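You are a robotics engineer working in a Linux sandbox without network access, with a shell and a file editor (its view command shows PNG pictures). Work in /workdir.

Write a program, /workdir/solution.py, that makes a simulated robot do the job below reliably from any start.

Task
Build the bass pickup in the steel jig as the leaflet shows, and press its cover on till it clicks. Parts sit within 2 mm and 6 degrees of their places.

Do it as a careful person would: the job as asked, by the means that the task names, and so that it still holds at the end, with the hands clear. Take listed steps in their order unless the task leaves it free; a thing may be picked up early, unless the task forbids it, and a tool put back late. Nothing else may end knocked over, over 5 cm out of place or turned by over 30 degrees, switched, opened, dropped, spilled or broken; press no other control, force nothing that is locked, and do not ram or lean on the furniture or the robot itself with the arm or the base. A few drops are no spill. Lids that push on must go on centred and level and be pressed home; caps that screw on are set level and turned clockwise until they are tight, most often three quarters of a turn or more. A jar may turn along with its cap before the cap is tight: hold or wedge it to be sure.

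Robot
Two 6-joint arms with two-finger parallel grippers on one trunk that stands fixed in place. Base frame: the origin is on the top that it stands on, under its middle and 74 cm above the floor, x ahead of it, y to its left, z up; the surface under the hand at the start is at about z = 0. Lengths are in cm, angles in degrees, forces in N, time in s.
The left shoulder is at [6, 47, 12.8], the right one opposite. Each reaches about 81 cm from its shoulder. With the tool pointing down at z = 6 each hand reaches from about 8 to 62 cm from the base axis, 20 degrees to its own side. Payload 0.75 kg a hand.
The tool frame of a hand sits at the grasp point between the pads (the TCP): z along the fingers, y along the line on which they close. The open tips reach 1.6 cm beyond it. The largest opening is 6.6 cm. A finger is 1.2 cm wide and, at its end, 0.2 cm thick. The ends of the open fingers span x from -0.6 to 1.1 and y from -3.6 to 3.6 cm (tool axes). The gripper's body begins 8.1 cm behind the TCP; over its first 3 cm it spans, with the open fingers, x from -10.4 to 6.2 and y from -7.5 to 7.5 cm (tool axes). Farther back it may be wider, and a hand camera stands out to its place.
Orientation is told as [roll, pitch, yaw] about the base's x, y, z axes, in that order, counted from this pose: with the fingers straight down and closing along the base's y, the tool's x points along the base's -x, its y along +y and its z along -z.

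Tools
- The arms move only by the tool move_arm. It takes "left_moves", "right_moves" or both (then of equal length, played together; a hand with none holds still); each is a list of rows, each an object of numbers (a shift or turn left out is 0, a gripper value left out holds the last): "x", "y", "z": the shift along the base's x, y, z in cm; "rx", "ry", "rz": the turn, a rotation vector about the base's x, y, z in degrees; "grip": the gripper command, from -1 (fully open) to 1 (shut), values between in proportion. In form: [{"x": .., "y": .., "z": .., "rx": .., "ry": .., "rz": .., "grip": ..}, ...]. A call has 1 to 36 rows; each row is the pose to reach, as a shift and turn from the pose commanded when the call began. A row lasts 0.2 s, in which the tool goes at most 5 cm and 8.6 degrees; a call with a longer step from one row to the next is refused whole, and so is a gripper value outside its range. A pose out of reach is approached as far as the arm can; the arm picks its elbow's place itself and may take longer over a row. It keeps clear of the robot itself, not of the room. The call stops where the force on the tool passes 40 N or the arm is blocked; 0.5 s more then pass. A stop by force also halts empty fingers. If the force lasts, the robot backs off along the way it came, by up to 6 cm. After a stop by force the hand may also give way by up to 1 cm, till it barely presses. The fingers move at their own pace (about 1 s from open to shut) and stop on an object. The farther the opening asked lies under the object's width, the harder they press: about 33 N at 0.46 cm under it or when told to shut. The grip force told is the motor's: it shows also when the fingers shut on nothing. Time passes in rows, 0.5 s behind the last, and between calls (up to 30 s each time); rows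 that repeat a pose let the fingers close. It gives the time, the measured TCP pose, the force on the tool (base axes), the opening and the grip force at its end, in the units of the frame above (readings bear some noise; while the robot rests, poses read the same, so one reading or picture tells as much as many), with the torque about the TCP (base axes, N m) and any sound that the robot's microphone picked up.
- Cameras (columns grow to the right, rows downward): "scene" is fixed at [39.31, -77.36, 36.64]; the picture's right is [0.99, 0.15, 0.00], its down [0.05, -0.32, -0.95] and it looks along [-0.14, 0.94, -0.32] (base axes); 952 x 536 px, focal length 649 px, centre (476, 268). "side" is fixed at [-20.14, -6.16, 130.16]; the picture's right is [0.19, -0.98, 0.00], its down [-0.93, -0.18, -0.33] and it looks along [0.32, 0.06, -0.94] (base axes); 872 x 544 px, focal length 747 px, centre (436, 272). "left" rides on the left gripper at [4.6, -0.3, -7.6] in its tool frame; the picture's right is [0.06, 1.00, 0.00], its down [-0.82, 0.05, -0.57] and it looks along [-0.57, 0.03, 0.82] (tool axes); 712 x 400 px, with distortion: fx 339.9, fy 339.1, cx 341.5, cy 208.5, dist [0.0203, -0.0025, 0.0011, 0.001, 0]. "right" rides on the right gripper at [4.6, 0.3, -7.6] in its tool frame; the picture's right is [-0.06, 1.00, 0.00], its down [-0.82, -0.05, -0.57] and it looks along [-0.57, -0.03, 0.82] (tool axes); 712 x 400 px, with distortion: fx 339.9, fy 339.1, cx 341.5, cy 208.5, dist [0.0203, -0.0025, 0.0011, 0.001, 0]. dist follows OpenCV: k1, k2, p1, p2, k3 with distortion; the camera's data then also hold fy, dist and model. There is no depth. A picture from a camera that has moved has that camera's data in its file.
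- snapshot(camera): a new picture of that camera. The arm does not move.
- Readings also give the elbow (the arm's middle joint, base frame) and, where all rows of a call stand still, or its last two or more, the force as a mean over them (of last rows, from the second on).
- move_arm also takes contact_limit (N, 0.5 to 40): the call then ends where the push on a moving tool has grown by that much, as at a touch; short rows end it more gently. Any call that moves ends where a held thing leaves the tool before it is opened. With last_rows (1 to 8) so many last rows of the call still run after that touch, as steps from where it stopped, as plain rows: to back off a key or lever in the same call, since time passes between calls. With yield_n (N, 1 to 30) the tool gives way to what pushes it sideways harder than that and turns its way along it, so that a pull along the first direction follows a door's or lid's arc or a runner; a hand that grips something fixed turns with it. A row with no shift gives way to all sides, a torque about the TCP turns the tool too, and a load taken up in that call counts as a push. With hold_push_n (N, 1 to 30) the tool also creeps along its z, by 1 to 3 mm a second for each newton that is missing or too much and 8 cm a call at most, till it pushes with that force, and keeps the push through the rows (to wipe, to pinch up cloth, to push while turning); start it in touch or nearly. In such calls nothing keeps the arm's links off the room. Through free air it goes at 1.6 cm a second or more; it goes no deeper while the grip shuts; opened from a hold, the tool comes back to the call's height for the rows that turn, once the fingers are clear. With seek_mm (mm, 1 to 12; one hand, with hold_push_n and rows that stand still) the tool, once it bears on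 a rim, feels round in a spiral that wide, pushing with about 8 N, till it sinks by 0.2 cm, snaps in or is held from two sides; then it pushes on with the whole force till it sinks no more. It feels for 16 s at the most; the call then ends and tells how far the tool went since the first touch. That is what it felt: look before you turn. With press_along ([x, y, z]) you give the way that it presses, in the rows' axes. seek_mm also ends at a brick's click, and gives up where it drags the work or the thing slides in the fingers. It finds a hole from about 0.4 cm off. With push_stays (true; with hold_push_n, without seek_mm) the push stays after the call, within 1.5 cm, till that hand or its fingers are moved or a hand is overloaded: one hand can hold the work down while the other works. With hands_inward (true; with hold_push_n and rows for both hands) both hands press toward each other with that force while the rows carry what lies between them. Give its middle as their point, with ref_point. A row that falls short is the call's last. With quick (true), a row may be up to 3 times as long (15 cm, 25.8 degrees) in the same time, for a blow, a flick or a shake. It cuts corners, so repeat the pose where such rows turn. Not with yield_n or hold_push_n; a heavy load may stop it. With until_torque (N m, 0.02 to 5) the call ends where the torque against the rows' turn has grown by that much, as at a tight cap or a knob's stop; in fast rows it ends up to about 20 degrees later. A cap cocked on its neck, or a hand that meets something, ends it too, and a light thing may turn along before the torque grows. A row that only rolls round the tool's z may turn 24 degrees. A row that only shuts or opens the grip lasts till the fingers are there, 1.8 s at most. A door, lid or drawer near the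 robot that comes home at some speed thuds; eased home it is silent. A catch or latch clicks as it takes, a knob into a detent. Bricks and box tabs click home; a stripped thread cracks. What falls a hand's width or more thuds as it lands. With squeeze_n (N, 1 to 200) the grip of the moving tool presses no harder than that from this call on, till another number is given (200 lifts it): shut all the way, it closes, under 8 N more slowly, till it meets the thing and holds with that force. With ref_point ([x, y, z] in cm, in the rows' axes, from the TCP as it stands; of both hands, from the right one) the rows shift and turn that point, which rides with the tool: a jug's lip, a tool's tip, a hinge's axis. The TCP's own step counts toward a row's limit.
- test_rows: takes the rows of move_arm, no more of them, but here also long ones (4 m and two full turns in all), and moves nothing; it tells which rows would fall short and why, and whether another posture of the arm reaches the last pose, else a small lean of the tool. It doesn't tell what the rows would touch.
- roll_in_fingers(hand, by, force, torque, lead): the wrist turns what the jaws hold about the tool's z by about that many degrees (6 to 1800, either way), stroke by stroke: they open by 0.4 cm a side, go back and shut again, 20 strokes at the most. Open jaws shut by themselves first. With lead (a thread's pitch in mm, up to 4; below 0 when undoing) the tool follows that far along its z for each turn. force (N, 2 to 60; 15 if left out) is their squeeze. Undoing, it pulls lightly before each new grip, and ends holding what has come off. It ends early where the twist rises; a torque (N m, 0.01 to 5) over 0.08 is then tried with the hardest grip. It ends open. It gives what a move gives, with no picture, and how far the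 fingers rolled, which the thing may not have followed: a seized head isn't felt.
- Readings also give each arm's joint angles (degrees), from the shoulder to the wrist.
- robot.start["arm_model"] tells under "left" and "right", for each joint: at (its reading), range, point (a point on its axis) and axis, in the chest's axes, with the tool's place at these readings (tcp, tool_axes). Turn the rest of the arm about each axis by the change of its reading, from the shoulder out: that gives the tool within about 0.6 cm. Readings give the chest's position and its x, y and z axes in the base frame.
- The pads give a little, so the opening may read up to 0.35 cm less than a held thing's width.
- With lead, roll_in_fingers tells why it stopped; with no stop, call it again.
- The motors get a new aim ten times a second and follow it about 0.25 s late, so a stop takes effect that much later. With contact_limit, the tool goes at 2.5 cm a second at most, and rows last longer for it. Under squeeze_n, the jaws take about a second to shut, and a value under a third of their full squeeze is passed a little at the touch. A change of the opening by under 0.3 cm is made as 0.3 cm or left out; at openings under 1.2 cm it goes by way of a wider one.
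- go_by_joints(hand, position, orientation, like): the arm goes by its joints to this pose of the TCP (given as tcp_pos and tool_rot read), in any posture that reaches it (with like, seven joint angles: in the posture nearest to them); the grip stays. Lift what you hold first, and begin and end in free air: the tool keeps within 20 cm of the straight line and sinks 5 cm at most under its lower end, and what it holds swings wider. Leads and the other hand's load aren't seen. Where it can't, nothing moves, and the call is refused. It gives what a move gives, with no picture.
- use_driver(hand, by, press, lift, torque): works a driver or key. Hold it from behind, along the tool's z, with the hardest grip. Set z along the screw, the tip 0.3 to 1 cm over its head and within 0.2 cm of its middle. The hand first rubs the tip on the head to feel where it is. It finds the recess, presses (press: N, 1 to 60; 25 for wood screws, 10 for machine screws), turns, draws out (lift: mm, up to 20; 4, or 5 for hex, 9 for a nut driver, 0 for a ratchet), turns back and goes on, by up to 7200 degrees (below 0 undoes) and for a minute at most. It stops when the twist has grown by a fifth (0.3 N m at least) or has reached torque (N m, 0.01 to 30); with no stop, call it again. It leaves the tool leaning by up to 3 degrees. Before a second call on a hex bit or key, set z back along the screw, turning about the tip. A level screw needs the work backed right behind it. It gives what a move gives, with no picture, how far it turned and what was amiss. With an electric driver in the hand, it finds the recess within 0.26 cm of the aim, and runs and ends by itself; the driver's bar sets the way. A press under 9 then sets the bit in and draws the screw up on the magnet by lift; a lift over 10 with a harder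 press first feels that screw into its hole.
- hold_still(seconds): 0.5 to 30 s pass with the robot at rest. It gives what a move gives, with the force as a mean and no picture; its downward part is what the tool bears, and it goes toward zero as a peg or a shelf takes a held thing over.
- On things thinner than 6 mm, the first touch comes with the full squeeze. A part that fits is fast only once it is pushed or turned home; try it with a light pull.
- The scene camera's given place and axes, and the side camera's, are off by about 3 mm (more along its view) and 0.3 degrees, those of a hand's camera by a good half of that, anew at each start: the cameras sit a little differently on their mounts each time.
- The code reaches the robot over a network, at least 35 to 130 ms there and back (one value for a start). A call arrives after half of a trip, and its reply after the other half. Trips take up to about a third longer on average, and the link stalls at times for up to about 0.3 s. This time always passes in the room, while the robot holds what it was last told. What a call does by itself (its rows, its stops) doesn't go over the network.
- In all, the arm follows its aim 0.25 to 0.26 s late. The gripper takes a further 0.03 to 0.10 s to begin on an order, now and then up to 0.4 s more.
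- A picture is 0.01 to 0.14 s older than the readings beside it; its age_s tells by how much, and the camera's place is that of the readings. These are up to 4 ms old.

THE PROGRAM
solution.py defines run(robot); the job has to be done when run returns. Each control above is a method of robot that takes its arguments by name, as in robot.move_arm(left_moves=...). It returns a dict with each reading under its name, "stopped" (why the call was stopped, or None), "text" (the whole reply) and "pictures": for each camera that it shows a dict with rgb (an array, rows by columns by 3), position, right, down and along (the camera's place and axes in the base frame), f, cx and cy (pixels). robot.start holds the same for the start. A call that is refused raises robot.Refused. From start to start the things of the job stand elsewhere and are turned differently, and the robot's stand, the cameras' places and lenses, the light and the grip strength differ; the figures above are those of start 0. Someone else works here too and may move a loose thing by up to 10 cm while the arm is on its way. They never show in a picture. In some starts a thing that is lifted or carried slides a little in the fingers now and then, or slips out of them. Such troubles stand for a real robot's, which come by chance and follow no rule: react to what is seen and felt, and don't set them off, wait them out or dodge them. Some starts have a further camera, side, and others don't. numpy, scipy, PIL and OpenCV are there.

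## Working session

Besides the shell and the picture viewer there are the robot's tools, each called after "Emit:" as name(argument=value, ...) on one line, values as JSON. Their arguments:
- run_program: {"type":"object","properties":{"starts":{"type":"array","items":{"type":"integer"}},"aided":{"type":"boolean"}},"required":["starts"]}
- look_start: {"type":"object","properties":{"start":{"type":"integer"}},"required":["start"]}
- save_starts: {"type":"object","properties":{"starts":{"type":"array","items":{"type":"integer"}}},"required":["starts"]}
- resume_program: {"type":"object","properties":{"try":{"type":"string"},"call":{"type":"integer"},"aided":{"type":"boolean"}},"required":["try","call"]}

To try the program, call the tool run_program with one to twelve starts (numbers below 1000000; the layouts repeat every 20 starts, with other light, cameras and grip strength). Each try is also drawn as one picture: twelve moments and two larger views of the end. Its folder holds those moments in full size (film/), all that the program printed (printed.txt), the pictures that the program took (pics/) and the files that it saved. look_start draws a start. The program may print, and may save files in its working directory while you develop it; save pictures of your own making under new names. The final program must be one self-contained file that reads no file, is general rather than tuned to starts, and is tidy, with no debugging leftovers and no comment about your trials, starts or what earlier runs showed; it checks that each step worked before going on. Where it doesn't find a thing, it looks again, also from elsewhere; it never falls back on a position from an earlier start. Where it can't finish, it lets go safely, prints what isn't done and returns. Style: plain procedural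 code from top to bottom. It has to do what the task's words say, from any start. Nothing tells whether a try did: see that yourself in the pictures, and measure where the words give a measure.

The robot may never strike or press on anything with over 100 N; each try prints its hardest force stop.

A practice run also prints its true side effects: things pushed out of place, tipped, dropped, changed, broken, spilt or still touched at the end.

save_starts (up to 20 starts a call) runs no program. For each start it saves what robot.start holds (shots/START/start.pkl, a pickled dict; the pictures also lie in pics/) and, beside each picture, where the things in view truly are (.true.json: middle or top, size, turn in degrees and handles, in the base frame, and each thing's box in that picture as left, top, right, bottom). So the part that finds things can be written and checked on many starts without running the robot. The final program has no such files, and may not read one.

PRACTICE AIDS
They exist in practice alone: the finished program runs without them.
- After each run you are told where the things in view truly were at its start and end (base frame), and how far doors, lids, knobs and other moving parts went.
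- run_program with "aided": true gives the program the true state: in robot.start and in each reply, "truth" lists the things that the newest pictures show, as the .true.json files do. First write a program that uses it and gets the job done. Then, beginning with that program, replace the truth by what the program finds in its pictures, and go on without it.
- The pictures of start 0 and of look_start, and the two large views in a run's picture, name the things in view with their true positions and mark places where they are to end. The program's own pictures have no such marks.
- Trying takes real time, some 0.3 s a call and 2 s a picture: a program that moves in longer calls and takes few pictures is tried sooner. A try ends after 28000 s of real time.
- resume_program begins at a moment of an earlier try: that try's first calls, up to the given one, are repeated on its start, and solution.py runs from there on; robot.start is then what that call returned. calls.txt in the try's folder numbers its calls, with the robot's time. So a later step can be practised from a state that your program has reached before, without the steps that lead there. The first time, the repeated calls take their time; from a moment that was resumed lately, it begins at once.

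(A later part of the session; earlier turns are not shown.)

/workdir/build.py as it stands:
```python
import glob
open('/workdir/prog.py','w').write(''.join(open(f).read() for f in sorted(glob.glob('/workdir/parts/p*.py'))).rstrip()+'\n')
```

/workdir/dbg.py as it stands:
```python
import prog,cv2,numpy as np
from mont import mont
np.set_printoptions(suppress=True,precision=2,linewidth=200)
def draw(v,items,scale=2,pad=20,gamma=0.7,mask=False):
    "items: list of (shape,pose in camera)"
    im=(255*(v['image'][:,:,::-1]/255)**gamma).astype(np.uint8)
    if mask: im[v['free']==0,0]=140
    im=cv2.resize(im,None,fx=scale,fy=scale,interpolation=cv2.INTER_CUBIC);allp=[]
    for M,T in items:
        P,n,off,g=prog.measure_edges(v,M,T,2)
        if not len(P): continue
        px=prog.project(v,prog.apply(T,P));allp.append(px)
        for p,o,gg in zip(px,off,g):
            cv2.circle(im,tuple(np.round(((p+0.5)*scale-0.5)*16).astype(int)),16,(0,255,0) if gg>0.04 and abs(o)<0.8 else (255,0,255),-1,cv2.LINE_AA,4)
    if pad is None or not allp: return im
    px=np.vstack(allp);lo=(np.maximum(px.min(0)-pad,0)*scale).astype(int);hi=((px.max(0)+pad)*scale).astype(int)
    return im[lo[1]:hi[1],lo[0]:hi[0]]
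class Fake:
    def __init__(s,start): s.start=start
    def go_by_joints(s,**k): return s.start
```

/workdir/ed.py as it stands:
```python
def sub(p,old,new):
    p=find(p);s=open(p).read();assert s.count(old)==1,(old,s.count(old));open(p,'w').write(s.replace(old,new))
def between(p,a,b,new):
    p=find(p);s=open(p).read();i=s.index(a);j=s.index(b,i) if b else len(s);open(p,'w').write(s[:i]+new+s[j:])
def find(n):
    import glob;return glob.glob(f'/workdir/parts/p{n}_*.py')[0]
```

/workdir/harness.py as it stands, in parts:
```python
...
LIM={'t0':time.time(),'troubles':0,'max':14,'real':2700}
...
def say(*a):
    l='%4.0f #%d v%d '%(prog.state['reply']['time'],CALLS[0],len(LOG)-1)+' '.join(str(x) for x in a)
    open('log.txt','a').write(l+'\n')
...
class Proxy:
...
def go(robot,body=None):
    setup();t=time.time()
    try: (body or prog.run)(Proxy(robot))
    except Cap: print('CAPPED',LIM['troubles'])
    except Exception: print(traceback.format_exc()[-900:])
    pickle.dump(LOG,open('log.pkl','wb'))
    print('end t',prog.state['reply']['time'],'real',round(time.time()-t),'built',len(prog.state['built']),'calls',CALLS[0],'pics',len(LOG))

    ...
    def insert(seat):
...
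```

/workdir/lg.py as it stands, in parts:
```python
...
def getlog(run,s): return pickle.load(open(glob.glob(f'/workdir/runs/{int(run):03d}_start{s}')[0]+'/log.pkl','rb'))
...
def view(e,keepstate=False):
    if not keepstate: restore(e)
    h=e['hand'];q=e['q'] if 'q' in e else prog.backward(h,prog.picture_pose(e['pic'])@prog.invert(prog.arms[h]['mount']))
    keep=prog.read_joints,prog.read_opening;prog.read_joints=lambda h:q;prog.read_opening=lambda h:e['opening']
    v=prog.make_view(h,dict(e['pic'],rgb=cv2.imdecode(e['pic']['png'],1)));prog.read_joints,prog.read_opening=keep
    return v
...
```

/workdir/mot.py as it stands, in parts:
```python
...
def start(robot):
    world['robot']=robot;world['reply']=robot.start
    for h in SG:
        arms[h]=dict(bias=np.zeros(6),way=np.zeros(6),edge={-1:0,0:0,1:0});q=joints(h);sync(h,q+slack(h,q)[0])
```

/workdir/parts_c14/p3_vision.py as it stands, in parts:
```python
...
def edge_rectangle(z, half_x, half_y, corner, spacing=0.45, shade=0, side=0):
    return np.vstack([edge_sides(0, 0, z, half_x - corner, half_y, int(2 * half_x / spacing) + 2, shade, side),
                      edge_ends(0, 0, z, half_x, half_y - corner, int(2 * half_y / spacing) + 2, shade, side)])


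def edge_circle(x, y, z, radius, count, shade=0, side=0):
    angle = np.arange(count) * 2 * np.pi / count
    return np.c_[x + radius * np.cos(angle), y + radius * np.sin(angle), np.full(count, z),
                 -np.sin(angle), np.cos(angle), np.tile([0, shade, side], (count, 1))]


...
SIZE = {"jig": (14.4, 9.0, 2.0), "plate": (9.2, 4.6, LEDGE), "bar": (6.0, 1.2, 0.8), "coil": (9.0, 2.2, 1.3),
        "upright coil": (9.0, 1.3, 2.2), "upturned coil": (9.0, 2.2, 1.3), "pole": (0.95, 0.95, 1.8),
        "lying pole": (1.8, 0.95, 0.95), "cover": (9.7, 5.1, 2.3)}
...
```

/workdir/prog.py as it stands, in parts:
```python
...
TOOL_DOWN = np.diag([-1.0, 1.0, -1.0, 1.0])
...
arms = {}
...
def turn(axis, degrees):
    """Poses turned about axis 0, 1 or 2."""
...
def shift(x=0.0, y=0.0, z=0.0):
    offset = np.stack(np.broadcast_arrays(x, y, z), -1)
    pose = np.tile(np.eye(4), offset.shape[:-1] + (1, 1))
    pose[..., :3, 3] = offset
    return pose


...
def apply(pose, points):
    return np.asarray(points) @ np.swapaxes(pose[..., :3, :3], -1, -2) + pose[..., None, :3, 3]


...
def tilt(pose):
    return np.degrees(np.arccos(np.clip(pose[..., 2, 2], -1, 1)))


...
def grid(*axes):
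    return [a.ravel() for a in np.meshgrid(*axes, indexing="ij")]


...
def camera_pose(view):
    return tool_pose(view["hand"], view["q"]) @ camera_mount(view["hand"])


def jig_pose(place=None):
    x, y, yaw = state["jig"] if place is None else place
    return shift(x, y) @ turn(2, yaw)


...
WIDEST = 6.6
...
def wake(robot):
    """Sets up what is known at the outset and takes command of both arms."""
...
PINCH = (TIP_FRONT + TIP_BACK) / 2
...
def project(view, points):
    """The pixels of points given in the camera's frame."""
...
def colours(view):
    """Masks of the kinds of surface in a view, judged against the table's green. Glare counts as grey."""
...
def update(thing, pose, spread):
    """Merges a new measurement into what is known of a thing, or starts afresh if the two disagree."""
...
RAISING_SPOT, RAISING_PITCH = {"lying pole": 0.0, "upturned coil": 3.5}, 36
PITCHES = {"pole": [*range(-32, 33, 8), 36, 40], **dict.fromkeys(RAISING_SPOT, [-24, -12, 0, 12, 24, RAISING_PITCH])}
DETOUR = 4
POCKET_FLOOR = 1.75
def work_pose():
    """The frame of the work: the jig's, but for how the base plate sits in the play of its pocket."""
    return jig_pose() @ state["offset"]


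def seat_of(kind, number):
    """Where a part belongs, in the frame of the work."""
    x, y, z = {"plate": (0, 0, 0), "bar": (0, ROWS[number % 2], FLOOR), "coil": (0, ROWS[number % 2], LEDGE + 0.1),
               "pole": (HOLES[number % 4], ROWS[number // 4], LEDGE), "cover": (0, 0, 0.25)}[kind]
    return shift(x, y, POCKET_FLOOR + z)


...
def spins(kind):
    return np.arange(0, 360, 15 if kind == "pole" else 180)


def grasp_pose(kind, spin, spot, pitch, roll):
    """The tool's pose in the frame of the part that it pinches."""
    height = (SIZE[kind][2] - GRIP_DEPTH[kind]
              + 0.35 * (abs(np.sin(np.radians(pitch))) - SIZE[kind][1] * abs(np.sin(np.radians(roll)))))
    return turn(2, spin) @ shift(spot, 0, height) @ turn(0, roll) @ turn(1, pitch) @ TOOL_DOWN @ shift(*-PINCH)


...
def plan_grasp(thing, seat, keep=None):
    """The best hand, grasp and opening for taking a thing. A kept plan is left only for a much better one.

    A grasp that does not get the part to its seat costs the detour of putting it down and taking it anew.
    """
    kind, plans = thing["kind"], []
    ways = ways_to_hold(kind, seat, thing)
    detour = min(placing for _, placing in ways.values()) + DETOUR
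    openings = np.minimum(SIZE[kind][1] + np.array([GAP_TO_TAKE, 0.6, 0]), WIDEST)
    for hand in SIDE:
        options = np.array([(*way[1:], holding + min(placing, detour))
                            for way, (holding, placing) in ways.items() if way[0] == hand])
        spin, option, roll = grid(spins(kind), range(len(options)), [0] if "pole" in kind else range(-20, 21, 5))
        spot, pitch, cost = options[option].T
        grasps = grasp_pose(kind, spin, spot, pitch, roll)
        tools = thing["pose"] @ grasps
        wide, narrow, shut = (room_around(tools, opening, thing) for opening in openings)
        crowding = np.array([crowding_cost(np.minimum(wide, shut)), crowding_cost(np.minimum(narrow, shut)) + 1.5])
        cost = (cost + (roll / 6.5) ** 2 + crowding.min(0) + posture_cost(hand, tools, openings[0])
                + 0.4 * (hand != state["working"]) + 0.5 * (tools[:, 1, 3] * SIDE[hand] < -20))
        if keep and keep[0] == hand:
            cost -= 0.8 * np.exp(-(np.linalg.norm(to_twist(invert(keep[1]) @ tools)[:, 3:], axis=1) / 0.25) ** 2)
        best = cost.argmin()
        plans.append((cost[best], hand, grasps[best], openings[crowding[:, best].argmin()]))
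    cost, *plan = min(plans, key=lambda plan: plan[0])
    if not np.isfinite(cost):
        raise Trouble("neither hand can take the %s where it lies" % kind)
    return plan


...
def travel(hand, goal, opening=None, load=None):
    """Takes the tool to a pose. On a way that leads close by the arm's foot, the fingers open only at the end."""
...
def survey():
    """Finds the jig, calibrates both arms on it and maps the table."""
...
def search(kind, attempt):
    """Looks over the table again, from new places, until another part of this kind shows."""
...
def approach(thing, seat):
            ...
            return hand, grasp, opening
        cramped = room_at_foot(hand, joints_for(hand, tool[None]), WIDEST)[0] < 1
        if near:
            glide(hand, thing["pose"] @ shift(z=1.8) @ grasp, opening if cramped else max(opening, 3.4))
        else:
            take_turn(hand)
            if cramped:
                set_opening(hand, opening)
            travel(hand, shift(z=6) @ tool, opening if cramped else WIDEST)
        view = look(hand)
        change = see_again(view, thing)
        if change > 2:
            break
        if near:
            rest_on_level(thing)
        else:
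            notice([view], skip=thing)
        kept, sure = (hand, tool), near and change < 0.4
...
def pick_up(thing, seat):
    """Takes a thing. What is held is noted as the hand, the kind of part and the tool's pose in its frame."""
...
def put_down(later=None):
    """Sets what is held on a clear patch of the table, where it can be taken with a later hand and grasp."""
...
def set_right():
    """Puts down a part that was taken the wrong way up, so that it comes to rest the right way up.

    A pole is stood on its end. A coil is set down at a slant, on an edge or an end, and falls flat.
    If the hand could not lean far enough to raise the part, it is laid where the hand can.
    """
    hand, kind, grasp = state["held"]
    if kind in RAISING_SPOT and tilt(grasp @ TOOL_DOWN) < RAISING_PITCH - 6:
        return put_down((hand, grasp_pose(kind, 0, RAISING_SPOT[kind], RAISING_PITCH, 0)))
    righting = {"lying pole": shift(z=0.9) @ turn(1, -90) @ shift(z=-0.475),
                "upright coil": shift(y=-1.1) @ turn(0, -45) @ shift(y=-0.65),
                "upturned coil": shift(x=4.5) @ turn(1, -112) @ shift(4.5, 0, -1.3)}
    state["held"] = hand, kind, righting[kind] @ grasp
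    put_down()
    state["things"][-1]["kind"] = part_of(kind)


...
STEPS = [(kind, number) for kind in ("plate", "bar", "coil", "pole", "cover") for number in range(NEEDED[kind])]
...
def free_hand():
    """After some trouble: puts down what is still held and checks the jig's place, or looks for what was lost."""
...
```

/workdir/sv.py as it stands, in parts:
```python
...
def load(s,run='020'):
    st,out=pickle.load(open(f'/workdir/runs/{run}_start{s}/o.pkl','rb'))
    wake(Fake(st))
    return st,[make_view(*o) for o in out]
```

```bash
cd /workdir; cat > t94.py <<'E'
import pickle,numpy as np,prog as P,cv2
np.set_printoptions(suppress=True,precision=1,linewidth=200)
lay=pickle.load(open('tmp/lay.pkl','rb'))
def rim(kind,pose):
    l,w,h=P.SIZE[kind];return P.apply(pose,P.edge_rectangle(h/2,l/2,w/2,0.01)[:,:3])[:,:2] if kind!='pole' else P.apply(pose,P.edge_circle(0,0,0,0.475,24)[:,:3])[:,:2]
G={};ims=[]
for k,(st,ar,d) in sorted(lay.items()):
    T=[(t['kind'],rim(t['kind'],t['pose'])) for t in st['things']]+[('jig',rim('jig',P.jig_pose(st['jig'])))]
    im=np.full((300,400,3),255,np.uint8);f=lambda p:np.c_[200-4*p[:,1],260-4*p[:,0]].astype(np.int32)
    for p,h in st['boards']: cv2.fillPoly(im,[f(P.apply(p,[[a*h[0],b*h[1],0] for a,b in((1,1),(1,-1),(-1,-1),(-1,1))]))],(170,200,230))
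    for y in(47,-47): cv2.circle(im,(200-4*y,260-24),40,(150,150,150))
    cv2.circle(im,(200,260),22,(150,150,150))
    for i,(a,p) in enumerate(T):
        cv2.fillPoly(im,[cv2.convexHull(f(p))],{'plate':(0,0,200),'coil':(0,120,200),'bar':(0,0,0),'cover':(0,200,200),'pole':(200,0,0),'lying pole':(200,0,200),'jig':(130,130,130)}[a])
        for b,q in T[:i]:
            G.setdefault(tuple(sorted((a,b))),[]).append(np.linalg.norm(p[:,None]-q,axis=2).min())
    cv2.putText(im,str(k),(5,20),0,.6,0);ims.append(im[30:290])
for k,v in G.items():
    if min(v)<5: print(k,np.sort(v)[:8])
ims.append(ims[0]*0)
cv2.imwrite('tmp/v.png',np.vstack([np.hstack(ims[i:i+4]) for i in range(0,20,4)]))
E
python3 t94.py; grep -n "^SIZE" -A4 parts/p3_vision.py; grep -n "PINCH =\|TIP_BACK" parts/p3*.py
```

```text
('coil', 'plate') [1.5 1.6 1.7 1.9 2.4 2.4 2.6 2.9]
('coil', 'coil') [1.8 2.6 3.4 3.9 4.  4.5 5.6 6.1]
('bar', 'plate') [2.8 3.3 4.  4.  5.3 5.6 7.2 9.4]
('bar', 'coil') [1.4 1.6 1.6 1.7 1.7 1.9 1.9 2.3]
('bar', 'bar') [3.3 3.3 3.4 3.4 3.4 3.4 3.4 3.4]
('cover', 'pole') [1.4 1.6 1.7 1.9 1.9 2.  2.  2.1]
('pole', 'pole') [1.6 2.  2.1 2.1 2.5 2.6 2.9 3. ]
('cover', 'jig') [4.2 5.8 5.9 6.  6.2 6.5 6.9 7.3]
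('jig', 'plate') [1.7 2.7 2.9 6.9 7.2 9.5 9.7 9.8]
('coil', 'jig') [2.  2.2 2.2 2.9 3.2 3.5 3.8 4.5]
('jig', 'pole') [3.3 3.4 3.5 4.4 4.5 4.7 4.9 5.1]
('cover', 'lying pole') [ 3.7  4.1  4.4  6.4  8.3  8.4 10.7 11.8]
('lying pole', 'pole') [2.3 2.3 2.7 3.  3.1 4.4 4.8 6.1]
('jig', 'lying pole') [ 2.9  2.9  3.9  4.7  5.9  7.  13.6 16.5]
52:SIZE = {"jig": (14.4, 9.0, 2.0), "plate": (9.2, 4.6, LEDGE), "bar": (6.0, 1.2, 0.8), "coil": (9.0, 2.2, 1.3),
53-        "upright coil": (9.0, 1.3, 2.2), "upturned coil": (9.0, 2.2, 1.3), "pole": (0.95, 0.95, 1.8),
54-        "lying pole": (1.8, 0.95, 0.95), "cover": (9.7, 5.1, 2.3)}
55-COIL_OUTLINE = [edge_sides(0, 0, 1.27, 3.9, 1.097, 20), edge_ends(0, 0, 1.27, 4.5, 0.55, 7),
56-                edge_rectangle(0, 4.5, 1.1, 0.55, 0.9, side=OUTSIDE)]
99:TIP_FRONT, TIP_BACK = np.array([0.84, 0.0, 1.6]), np.array([-0.125, 0.0, 1.6])
102:PINCH = (TIP_FRONT + TIP_BACK) / 2
111:             (0.85 * TIP_FRONT + 0.15 * TIP_BACK, 0.15 * TIP_FRONT + 0.85 * TIP_BACK, 8),
112:             (TIP_BACK + 0.3 * UP_BACK, TIP_BACK + 3 * UP_BACK, 14))
158:    blade = [TIP_FRONT, TIP_BACK, TIP_FRONT + TIP_THICKNESS, TIP_FRONT + TIP_THICKNESS + 6 * UP_FRONT,
159:             TIP_BACK + 7 * UP_BACK, TIP_FRONT + 7 * UP_FRONT * [1, 0.22, 1]]
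```

View /workdir/tmp/v.png

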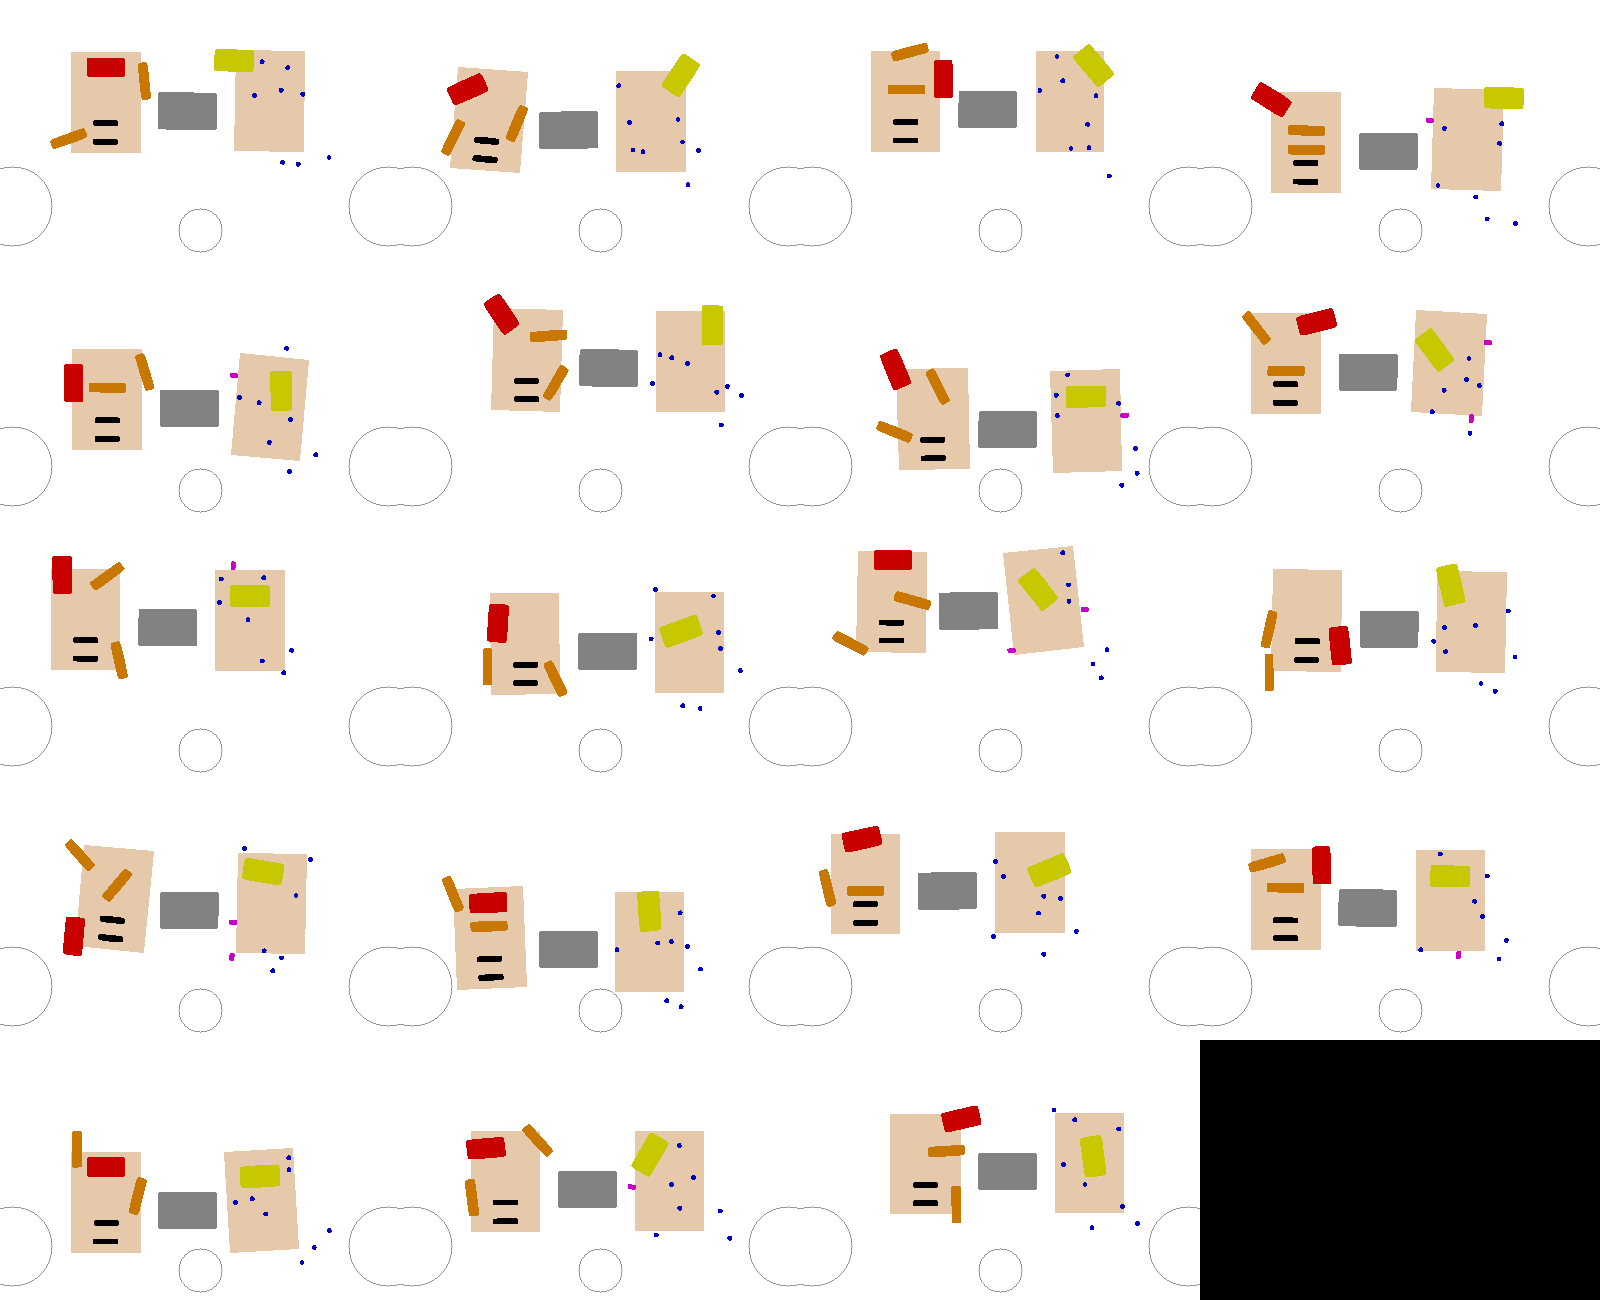

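```bash
cd /workdir; pkill -f t93.py; cat > t95.py <<'E'
import os;os.environ['OMP_NUM_THREADS']='1';os.environ['OPENBLAS_NUM_THREADS']='1'
import sys,pickle,copy,numpy as np,prog as P
lay=pickle.load(open('tmp/lay.pkl','rb'))
st,ar,_=copy.deepcopy(lay[2]);S=P.state;S.update({'tried':[],**st});P.arms.update(ar)
for h in ar: ar[h]['refused']=[];ar[h]['errors']*=0
S['things']=[];S['built']=P.STEPS[:5]
tot=bad=0
for jx in (15,20,25):
  for jy in (-2,3,8,13):
    S['jig']=np.array([jx,jy,90.]);S['leaflet']=(jx+18,jy-22,jy+22)
    S['boards']=[(P.shift(jx+2,jy+s*20.5),np.array([12.6,8.6])) for s in(1,-1)]
    cx,cy=jx+2,jy-20.5
    C=[(cx+d,cy+s*9.45,90) for s in(1,-1) for d in np.arange(-12,12.1,3)]+[(cx+s*13.45,cy+d,0) for s in(1,-1) for d in np.arange(-7.5,8,3)]
    out=[]
    for x,y,a in C:
        if np.hypot(x,y)<10 or np.hypot(x-6,y+47)<13: continue
        t={'kind':'lying pole','pose':P.shift(x,y)@P.turn(2,a)};tot+=1
        try: P.plan_grasp(t,P.work_pose()@P.seat_of('pole',0))
        except P.Trouble: out.append((round(x),round(y),a));bad+=1
    print(jx,jy,out)
print(bad,tot)
E
python3 t95.py; python3 - <<'E'
import pickle
s=pickle.load(open('/workdir/shots/400/start.pkl','rb'))
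print([ (j['range']) for j in s['arm_model']['right']['joints']] if 'joints' in s['arm_model']['right'] else s['arm_model']['right'].keys())
E
```

```text
15 -2 [(5, -13, 90), (8, -13, 90), (11, -13, 90), (5, -32, 90), (8, -32, 90), (4, -18, 0), (4, -15, 0)]
15 3 [(8, -8, 90), (11, -8, 90), (5, -27, 90), (8, -27, 90), (4, -19, 0), (4, -16, 0), (4, -13, 0), (4, -10, 0)]
15 8 [(11, -3, 90), (14, -3, 90), (5, -22, 90), (8, -22, 90), (4, -20, 0), (4, -17, 0), (4, -14, 0), (4, -11, 0)]
15 13 [(11, 2, 90), (14, 2, 90), (5, -17, 90), (8, -17, 90), (4, -15, 0), (4, -12, 0)]
20 -2 [(10, -13, 90)]
20 3 [(10, -8, 90), (13, -8, 90)]
20 8 [(10, -3, 90), (13, -3, 90)]
20 13 [(10, 2, 90), (13, 2, 90), (10, -17, 90)]
25 -2 []
25 3 []
25 8 []
25 13 []
37 346
dict_keys(['at', 'range', 'point', 'axis', 'slides', 'tcp', 'tool_axes'])
```

```bash
cd /workdir; cp -r parts parts_c15; python3 - <<'E'
from ed import *
sub(5,'''PITCHES = {"pole": [*range(-32, 33, 8), 36, 40], **dict.fromkeys(RAISING_SPOT, [-24, -12, 0, 12, 24, RAISING_PITCH])}
''','''PITCHES = {"pole": [*range(-32, 33, 8), 36, 40], "lying pole": [-40, -32, -24, -12, 0, 12, 24, RAISING_PITCH],
           "upturned coil": [-24, -12, 0, 12, 24, RAISING_PITCH]}
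# A lying pole may be taken askew, since the shutting fingers turn it square to them.
SKEWS = {"lying pole": [0, -15, 15, -30, 30]}
''')
sub(5,'''def grasp_pose(kind, spin, spot, pitch, roll):''','''def grasp_pose(kind, spin, spot, pitch, roll, skew=0):''')
sub(5,'''    return turn(2, spin) @ shift(spot, 0, height) @ turn(0, roll) @ turn(1, pitch) @ TOOL_DOWN @ shift(*-PINCH)
''','''    hand = turn(2, skew) @ turn(0, roll) @ turn(1, pitch) @ TOOL_DOWN @ shift(*-PINCH)
    return turn(2, spin) @ shift(spot, 0, height) @ hand
''')
sub(5,'''        spin, option, roll = grid(spins(kind), range(len(options)), [0] if "pole" in kind else range(-20, 21, 5))
''','''        rolls = [0] if "pole" in kind else range(-20, 21, 5)
        spin, option, roll, skew = grid(spins(kind), range(len(options)), rolls, SKEWS.get(kind, [0]))
''')
sub(5,'''        grasps = grasp_pose(kind, spin, spot, pitch, roll)
''','''        grasps = grasp_pose(kind, spin, spot, pitch, roll, skew)
''')
sub(5,'''(roll / 6.5) ** 2 + crowding.min(0)''','''(roll / 6.5) ** 2 + abs(skew) / 6 + crowding.min(0)''')
E
python3 build.py; python3 t95.py
```

```text
15 -2 [(5, -32, 90)]
15 3 []
15 8 []
15 13 []
20 -2 []
20 3 []
20 8 []
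20 13 [(10, 2, 90)]
25 -2 []
25 3 []
25 8 []
25 13 []
2 346
```

```bash
cd /workdir; python3 - <<'E'
from ed import *
sub(7,'''    if kind in RAISING_SPOT and tilt(grasp @ TOOL_DOWN) < RAISING_PITCH - 6:
''','''    if kind in RAISING_SPOT and np.degrees(np.arcsin(-grasp[0, 2])) < RAISING_PITCH - 6:
''')
E
python3 build.py; cat dev_wrapper.py; cat >> harness.py <<'E'

def lying_test(robot):
    def body(r):
        P=prog;S=P.state;P.wake(r);P.survey();seat=P.work_pose()@P.seat_of('pole',0)
        rng=np.random.default_rng(int(abs(r.start['left_tcp_pos'][0])*100))
        opts=[(0,30),(-12,-30),(-24,0),(-32,15),(-40,0),(24,-30),(-32,-30),(36,30)]
        if rng.random()<.5: opts=[(p,-s) for p,s in opts]
        LIM['max']=30;P.RAISING_PITCH=99
        for i,(p,s) in enumerate(opts):
            P.PITCHES['lying pole']=[p];P.SKEWS['lying pole']=[s];say('TRY',p,s)
            try:
                T=[t for t in S['things'] if t['kind']=='lying pole']
                if not T: say('none');break
                P.pick_up(T[-1],seat);n=opts[(i+1)%len(opts)]
                P.put_down((S['held'][0],P.grasp_pose('lying pole',0,0,n[0],0,n[1])));print(p,s,'ok',end='; ')
            except P.Trouble as e:
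                print(p,s,e,end='; ')
                try: P.free_hand()
                except P.Trouble: pass
    go(robot,body)
E
cat > solution.py <<'E'
import sys;sys.path.insert(0,'/workdir')
import harness
def run(robot): harness.lying_test(robot)
E
```

```text
import sys;sys.path.insert(0,'/workdir')
import harness
def run(robot): harness.go(robot)
```

Emit:
run_program(starts=[252,247,243], aided=true)

```text
start 252: the program ran to its end; ended at 340 s after 151 calls; force stops 0; side effects: none; picture: runs/070_start252/film.png
truly, at the start (base frame, cm): base plate middle [18.4, 31.9, 1.6], turned -5.0 degrees; ferrite bar middle [17.9, 22.6, 2.0], turned -95.0 degrees; wound coil middle [31.1, 21.1, 1.6], turned 141.0 degrees; ferrite bar middle [22.5, 22.2, 2.0], turned -95.0 degrees; wound coil middle [38.6, 30.4, 1.3], turned 42.0 degrees; pole piece middle [40.6, -10.6, 0.9], turned -70.0 degrees; pole piece middle [15.1, -15.8, 1.8], turned 57.0 degrees; pole piece middle [13.3, -20.2, 0.9], turned -124.0 degrees; pole piece middle [10.1, -18.0, 0.9], turned -134.0 degrees; pole piece middle [22.1, -8.0, 0.5], turned 60.0 degrees; pole piece middle [38.0, -27.2, 0.9], turned -78.0 degrees; pole piece middle [29.0, -23.6, 1.8], turned -145.0 degrees; pole piece middle [13.4, -7.8, 0.5], turned 88.0 degrees; pickup cover middle [34.9, -15.4, 2.1], turned -99.0 degrees; leaflet middle [52.5, 3.0, 13.3], turned -90.0 degrees; steel pickup jig middle [25.0, 3.0, 1.0], turned -90.0 degrees
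truly, at the end (base frame, cm): base plate middle [18.4, 31.9, 1.6], turned -5.0 degrees; ferrite bar middle [17.9, 22.6, 2.0], turned -95.0 degrees; wound coil middle [31.1, 21.1, 1.6], turned 141.0 degrees; ferrite bar middle [22.5, 22.2, 2.0], turned -95.0 degrees; wound coil middle [38.6, 30.4, 1.3], turned 42.0 degrees; pole piece middle [40.6, -10.6, 0.9], turned -70.0 degrees; pole piece middle [15.1, -15.8, 1.8], turned 57.0 degrees; pole piece middle [13.3, -20.2, 0.9], turned -124.0 degrees; pole piece middle [10.1, -18.0, 0.9], turned -134.0 degrees; pole piece middle [22.1, -8.0, 0.5], turned 60.0 degrees; pole piece middle [38.0, -27.2, 0.9], turned -78.0 degrees; pole piece middle [29.0, -23.6, 1.8], turned -145.0 degrees; pole piece middle [35.3, -1.4, 0.5], turned -60.0 degrees; pickup cover middle [34.9, -15.4, 2.1], turned -99.0 degrees; steel pickup jig middle [25.0, 3.0, 1.0], turned -90.0 degrees; pole board middle [27.0, -17.5, 0.7], turned -90.0 degrees
0 -30 neither hand can take the lying pole where it lies; -12 30 ok; -24 0 ok; -32 -15 the lying pole is not where it was; -40 0 the lying pole is not where it was; 24 30 ok; -32 30 the lying pole is not where it was; 36 -30 ok; end t 340.0 real 229 built 3 calls 151 pics 44

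start 247: the program ran to its end; ended at 356 s after 162 calls; force stops 0; side effects: none; picture: runs/070_start247/film.png
truly, at the start (base frame, cm): base plate middle [42.5, 21.0, 1.8], turned 104.0 degrees; ferrite bar middle [22.2, 28.5, 2.0], turned -90.0 degrees; wound coil middle [30.2, 28.5, 1.6], turned -90.0 degrees; ferrite bar middle [26.8, 28.5, 2.0], turned -90.0 degrees; wound coil middle [40.7, 36.0, 1.6], turned 39.0 degrees; pole piece middle [28.5, -16.6, 1.8], turned -160.0 degrees; pole piece middle [18.7, -17.8, 0.5], turned -96.0 degrees; pole piece middle [25.7, -11.0, 1.8], turned -103.0 degrees; pole piece middle [14.9, -17.4, 0.9], turned 43.0 degrees; pole piece middle [33.6, -17.2, 1.8], turned -112.0 degrees; pole piece middle [20.3, -8.1, 1.8], turned 19.0 degrees; pole piece middle [37.6, -21.9, 0.5], turned 179.0 degrees; pole piece middle [26.9, -19.7, 1.8], turned -82.0 degrees; pickup cover middle [35.7, -8.7, 2.1], turned -143.0 degrees; pole board middle [32.4, -12.2, 0.7], turned -92.0 degrees; coil board middle [32.0, 28.5, 0.8], turned -90.0 degrees
truly, at the end (base frame, cm): base plate middle [42.5, 21.0, 1.8], turned 104.0 degrees; ferrite bar middle [22.2, 28.5, 2.0], turned -90.0 degrees; wound coil middle [30.2, 28.5, 1.6], turned -90.0 degrees; ferrite bar middle [26.8, 28.5, 2.0], turned -90.0 degrees; wound coil middle [40.7, 36.0, 1.6], turned 39.0 degrees; pole piece middle [28.5, -16.6, 1.8], turned -160.0 degrees; pole piece middle [18.7, -17.8, 0.5], turned -96.0 degrees; pole piece middle [25.7, -11.0, 1.8], turned -103.0 degrees; pole piece middle [14.9, -17.4, 0.9], turned 43.0 degrees; pole piece middle [33.6, -17.2, 1.8], turned -112.0 degrees; pole piece middle [20.3, -8.1,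 1.8], turned 19.0 degrees; pole piece middle [27.7, -30.2, 0.5], turned -150.0 degrees; pole piece middle [26.9, -19.7, 1.8], turned -82.0 degrees; pickup cover middle [35.7, -8.7, 2.1], turned -143.0 degrees; pole board middle [32.4, -12.2, 0.7], turned -92.0 degrees; coil board middle [32.0, 28.5, 0.8], turned -90.0 degrees
0 30 ok; -12 -30 ok; -24 0 ok; -32 15 the lying pole is not where it was; -40 0 the lying pole is not where it was; 24 -30 ok; -32 -30 the lying pole is not where it was; 36 30 ok; end t 356.3 real 244 built 0 calls 162 pics 49

start 243: the program ran to its end; ended at 344 s after 157 calls; force stops 0; side effects: none; picture: runs/070_start243/film.png
truly, at the start (base frame, cm): base plate middle [32.5, 32.4, 1.7], turned 58.0 degrees; ferrite bar middle [12.2, 23.5, 2.0], turned -90.0 degrees; wound coil middle [20.2, 23.5, 1.6], turned -90.0 degrees; ferrite bar middle [16.8, 23.5, 2.0], turned -90.0 degrees; wound coil middle [25.0, 23.5, 1.6], turned -90.0 degrees; pole piece middle [25.9, -10.9, 1.8], turned 54.0 degrees; pole piece middle [3.4, -21.8, 0.9], turned -176.0 degrees; pole piece middle [8.8, -18.9, 0.9], turned -172.0 degrees; pole piece middle [2.4, -28.8, 0.9], turned 8.0 degrees; pole piece middle [22.3, -24.7, 1.8], turned -62.0 degrees; pole piece middle [27.9, -7.2, 0.5], turned -1.0 degrees; pole piece middle [11.6, -9.5, 1.8], turned 22.0 degrees; pole piece middle [27.2, -25.1, 1.8], turned -106.0 degrees; pickup cover middle [33.6, -25.6, 1.8], turned 89.0 degrees; leaflet middle [47.5, 3.0, 13.3], turned -90.0 degrees; steel pickup jig middle [20.0, 3.0, 1.0], turned -90.0 degrees
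truly, at the end (base frame, cm): base plate middle [32.5, 32.4, 1.7], turned 58.0 degrees; ferrite bar middle [12.2, 23.5, 2.0], turned -90.0 degrees; wound coil middle [20.2, 23.5, 1.6], turned -90.0 degrees; ferrite bar middle [16.8, 23.5, 2.0], turned -90.0 degrees; wound coil middle [25.0, 23.5, 1.6], turned -90.0 degrees; pole piece middle [25.9, -10.9, 1.8], turned 54.0 degrees; pole piece middle [3.4, -21.8, 0.9], turned -176.0 degrees; pole piece middle [8.8, -18.9, 0.9], turned -172.0 degrees; pole piece middle [2.4, -28.8, 0.9], turned 8.0 degrees; pole piece middle [22.3, -24.7, 1.8], turned -62.0 degrees; pole piece middle [29.4, 8.4, 0.5], turned 150.0 degrees; pole piece middle [11.6, -9.5, 1.8], turned 22.0 degrees; pole piece middle [27.2, -25.1, 1.8], turned -106.0 degrees; pickup cover middle [33.6, -25.6, 1.8], turned 89.0 degrees; coil board middle [22.0, 23.5, 0.8], turned -90.0 degrees; steel pickup jig middle [20.0, 3.0, 1.0], turned -90.0 degrees
0 -30 ok; -12 30 ok; -24 0 ok; -32 -15 the lying pole is not where it was; -40 0 the lying pole is not where it was; 24 30 ok; -32 30 the lying pole is not where it was; 36 -30 neither hand can take the lying pole where it lies; end t 343.4 real 242 built 6 calls 157 pics 47
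```

```bash
cd /workdir; cat > t96.py <<'E'
from lg import *
import re
ims=[];lab=[]
for s in (252,247,243):
    L=getlog(70,s);txt=open(f'runs/070_start{s}/log.txt').read().split('\n')
    for i,l in enumerate(txt):
        if 'again inf' in l:
            k=int(l.split()[2][1:]);v=view(L[k]);f=L[k]['fits'][-1]
            c=prog.project(v,prog.apply(f[2],[[0,0,.5]]))[0].astype(int);cam=prog.camera_pose(v)
            e=cam[:3,3]-(cam@f[2])[:3,3];print(s,k,c,'elev',np.degrees(np.arcsin(e[2]/np.linalg.norm(e))).round(),np.linalg.norm(e).round(1))
            im=v['image'].astype(np.uint8)[...,::-1];m=np.dstack([prog.colours(v)['polished']*255]*3).astype(np.uint8)
            x0,y0=max(c[0]-80,0),max(c[1]-80,0)
            for a in (im,m): ims.append(cv2.resize(a[y0:y0+160,x0:x0+160],(260,260)))
while len(ims)%6: ims.append(ims[0]*0)
cv2.imwrite('tmp/v.png',np.vstack([np.hstack(ims[i:i+6]) for i in range(0,len(ims),6)]))
E
python3 t96.py; grep -h "picked" runs/06[2-8]*/log.txt | grep "w 0.[89]" | python3 -c "
import sys,re,numpy as np
a=[[float(x) for x in re.search(r'axis \[(.*?)\]',l).group(1).split()] for l in sys.stdin]
p=np.round(np.degrees(np.arcsin(-np.array(a)[:,0]))/4)*4;print(dict(zip(*[x.tolist() for x in np.unique(p,return_counts=True)])))"
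```

```text
252 28 [332  11] elev 55.0 14.2
252 33 [326  -2] elev 49.0 13.7
252 39 [333   8] elev 55.0 14.3
247 36 [328   8] elev 55.0 14.7
247 39 [329 -18] elev 50.0 14.1
247 44 [331   5] elev 55.0 14.6
243 30 [347   6] elev 55.0 14.6
243 35 [351 -20] elev 50.0 14.4
243 42 [348  11] elev 55.0 14.6
{-12.0: 2, -0.0: 27, 8.0: 106, 12.0: 3, 16.0: 56, 24.0: 32, 32.0: 7, 36.0: 26, 40.0: 4}
```

View /workdir/tmp/v.png

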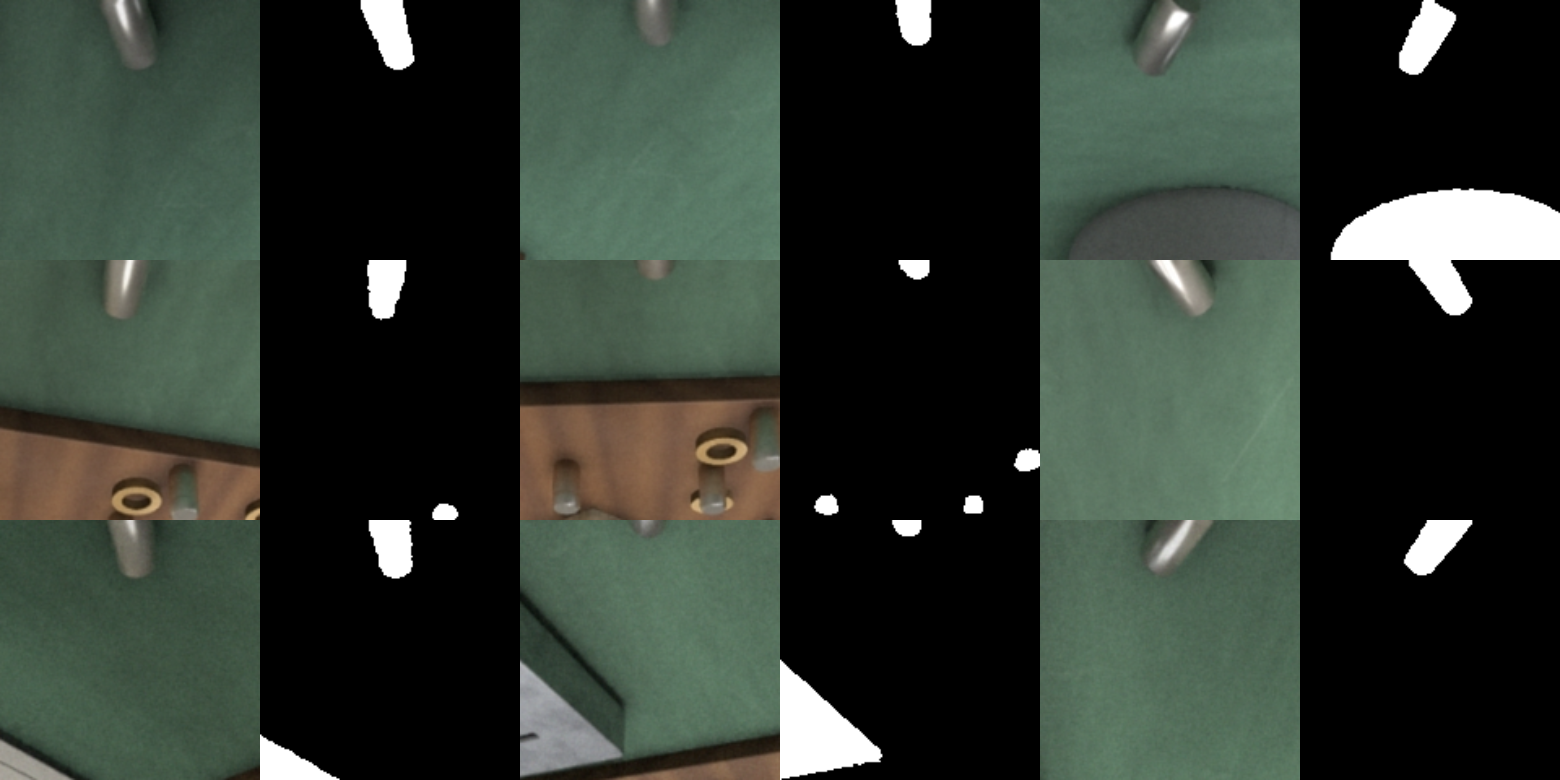

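```bash
cd /workdir; grep -h "picked" runs/06[2-8]*/log.txt | grep -v "w 0.[89]" | python3 -c "
import sys,re,numpy as np,collections
c=collections.Counter()
for l in sys.stdin:
    a=[float(x) for x in re.search(r'axis \[(.*?)\]',l).group(1).split()];w=float(re.search(r' w (\S+)',l).group(1))
    c[round(w),int(np.round(np.degrees(np.arcsin(-a[0]))/8)*8)]+=1
print(sorted(c.items()))"; python3 - <<'E'
from ed import *
sub(7,'''            travel(hand, shift(z=6) @ tool, opening if cramped else WIDEST)
''','''            camera_low = tool[2, 0] < -0.35
            travel(hand, shift(z=3.5 if camera_low else 6) @ tool, opening if cramped else WIDEST)
''')
E
python3 build.py; sed -i 's/opts=\[(0,30),(-12,-30),(-24,0),(-32,15),(-40,0),(24,-30),(-32,-30),(36,30)\]/opts=[(12,15),(-24,30),(-32,15),(-40,0),(-32,-30),(-40,30),(-40,-15)]/' harness.py
```

```text
[((1, -24), 3), ((1, -16), 5), ((1, 0), 66), ((1, 8), 79), ((1, 16), 51), ((1, 24), 34), ((1, 32), 15), ((1, 40), 7), ((2, -24), 1), ((2, -16), 1), ((2, -8), 3), ((2, 0), 64), ((2, 8), 8), ((2, 16), 10), ((2, 24), 9), ((2, 32), 1), ((4, -16), 6), ((4, 8), 3), ((5, -16), 7), ((5, -8), 13), ((5, 0), 60), ((5, 8), 2)]
```

Emit:
run_program(starts=[248,257], aided=true)

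```text
start 248: the program ran to its end; ended at 376 s after 170 calls; force stops 0; side effects: none; picture: runs/071_start248/film.png
truly, at the start (base frame, cm): base plate middle [43.0, 34.4, 1.8], turned -179.0 degrees; ferrite bar middle [22.2, 28.5, 2.0], turned -90.0 degrees; wound coil middle [21.9, 20.1, 1.6], turned -167.0 degrees; ferrite bar middle [26.8, 28.5, 2.0], turned -90.0 degrees; wound coil middle [42.8, 23.2, 1.6], turned -54.0 degrees; pole piece middle [36.3, -4.9, 1.8], turned 150.0 degrees; pole piece middle [18.9, -20.9, 0.9], turned -87.0 degrees; pole piece middle [24.5, -22.9, 0.9], turned 93.0 degrees; pole piece middle [21.8, -15.6, 1.8], turned 83.0 degrees; pole piece middle [42.2, -5.3, 1.8], turned 145.0 degrees; pole piece middle [45.5, -8.2, 0.5], turned -95.0 degrees; pole piece middle [32.1, -12.0, 1.8], turned -70.0 degrees; pole piece middle [42.6, -15.9, 1.8], turned -145.0 degrees; pickup cover middle [38.0, -12.5, 2.1], turned -90.0 degrees; pole board middle [32.0, -12.5, 0.7], turned -90.0 degrees; steel pickup jig middle [30.0, 8.0, 1.0], turned -90.0 degrees
truly, at the end (base frame, cm): base plate middle [43.0, 34.4, 1.8], turned -179.0 degrees; ferrite bar middle [22.2, 28.5, 2.0], turned -90.0 degrees; wound coil middle [21.9, 20.1, 1.6], turned -167.0 degrees; ferrite bar middle [26.8, 28.5, 2.0], turned -90.0 degrees; wound coil middle [42.8, 23.2, 1.6], turned -54.0 degrees; pole piece middle [36.1, -5.0, 1.8], turned 150.0 degrees; pole piece middle [18.9, -21.0, 0.9], turned -88.0 degrees; pole piece middle [24.5, -22.9, 0.9], turned 93.0 degrees; pole piece middle [21.6, -15.6, 1.8], turned 83.0 degrees; pole piece middle [42.0, -5.4, 1.8], turned 145.0 degrees; pole piece middle [20.7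, 9.7, 0.5], turned 30.0 degrees; pole piece middle [31.9, -12.1, 1.8], turned -70.0 degrees; pole piece middle [42.4, -16.0, 1.8], turned -145.0 degrees; pickup cover middle [37.8, -12.6, 2.1], turned -90.0 degrees; steel pickup jig middle [30.0, 8.0, 1.0], turned -90.0 degrees; coil board middle [32.0, 28.5, 0.8], turned -90.0 degrees
12 -15 ok; -24 -30 ok; -32 -15 ok; -40 0 ok; -32 30 ok; -40 -30 ok; -40 15 ok; end t 376.0 real 257 built 0 calls 170 pics 44

start 257: the program ran to its end; ended at 361 s after 160 calls; force stops 0; side effects: none; picture: runs/071_start257/film.png
truly, at the start (base frame, cm): base plate middle [30.4, 28.3, 1.8], turned 95.0 degrees; ferrite bar middle [12.2, 23.5, 2.0], turned -90.0 degrees; wound coil middle [18.1, 31.9, 1.6], turned -173.0 degrees; ferrite bar middle [16.8, 23.5, 2.0], turned -90.0 degrees; wound coil middle [32.3, 15.4, 1.6], turned 41.0 degrees; pole piece middle [21.2, -17.9, 1.8], turned 80.0 degrees; pole piece middle [7.6, -32.4, 0.9], turned -136.0 degrees; pole piece middle [14.4, -30.0, 0.9], turned -173.0 degrees; pole piece middle [15.2, -20.0, 1.8], turned -50.0 degrees; pole piece middle [20.6, -8.0, 0.5], turned -1.0 degrees; pole piece middle [22.9, -23.4, 1.8], turned -163.0 degrees; pole piece middle [30.8, -19.9, 1.8], turned -25.0 degrees; pole piece middle [8.5, -14.1, 0.9], turned -36.0 degrees; pickup cover middle [28.6, -12.6, 2.1], turned 150.0 degrees; leaflet middle [47.5, 3.0, 13.3], turned -90.0 degrees; coil board middle [22.0, 23.5, 0.8], turned -90.0 degrees
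truly, at the end (base frame, cm): base plate middle [30.4, 28.3, 1.8], turned 95.0 degrees; ferrite bar middle [12.2, 23.5, 2.0], turned -90.0 degrees; wound coil middle [18.1, 31.9, 1.6], turned -173.0 degrees; ferrite bar middle [16.8, 23.5, 2.0], turned -90.0 degrees; wound coil middle [32.4, 15.5, 1.6], turned 32.0 degrees; pole piece middle [21.2, -17.9, 1.8], turned 80.0 degrees; pole piece middle [7.6, -32.4, 0.9], turned -136.0 degrees; pole piece middle [14.4, -30.0, 0.9], turned -173.0 degrees; pole piece middle [15.2, -20.0, 1.8], turned -50.0 degrees; pole piece middle [33.1, 11.8, 0.5], turned -60.0 degrees; pole piece middle [22.9, -23.4, 1.8], turned -163.0 degrees; pole piece middle [30.8, -19.9, 1.8], turned -25.0 degrees; pole piece middle [8.5, -14.1, 0.9], turned -36.0 degrees; pickup cover middle [28.6, -12.6, 2.1], turned 150.0 degrees; steel pickup jig middle [20.0, 3.0, 1.0], turned -90.0 degrees; coil board middle [22.0, 23.5, 0.8], turned -90.0 degrees
12 -15 ok; -24 -30 ok; -32 -15 ok; -40 0 ok; -32 30 ok; -40 -30 ok; -40 15 ok; end t 360.8 real 237 built 0 calls 160 pics 38
```

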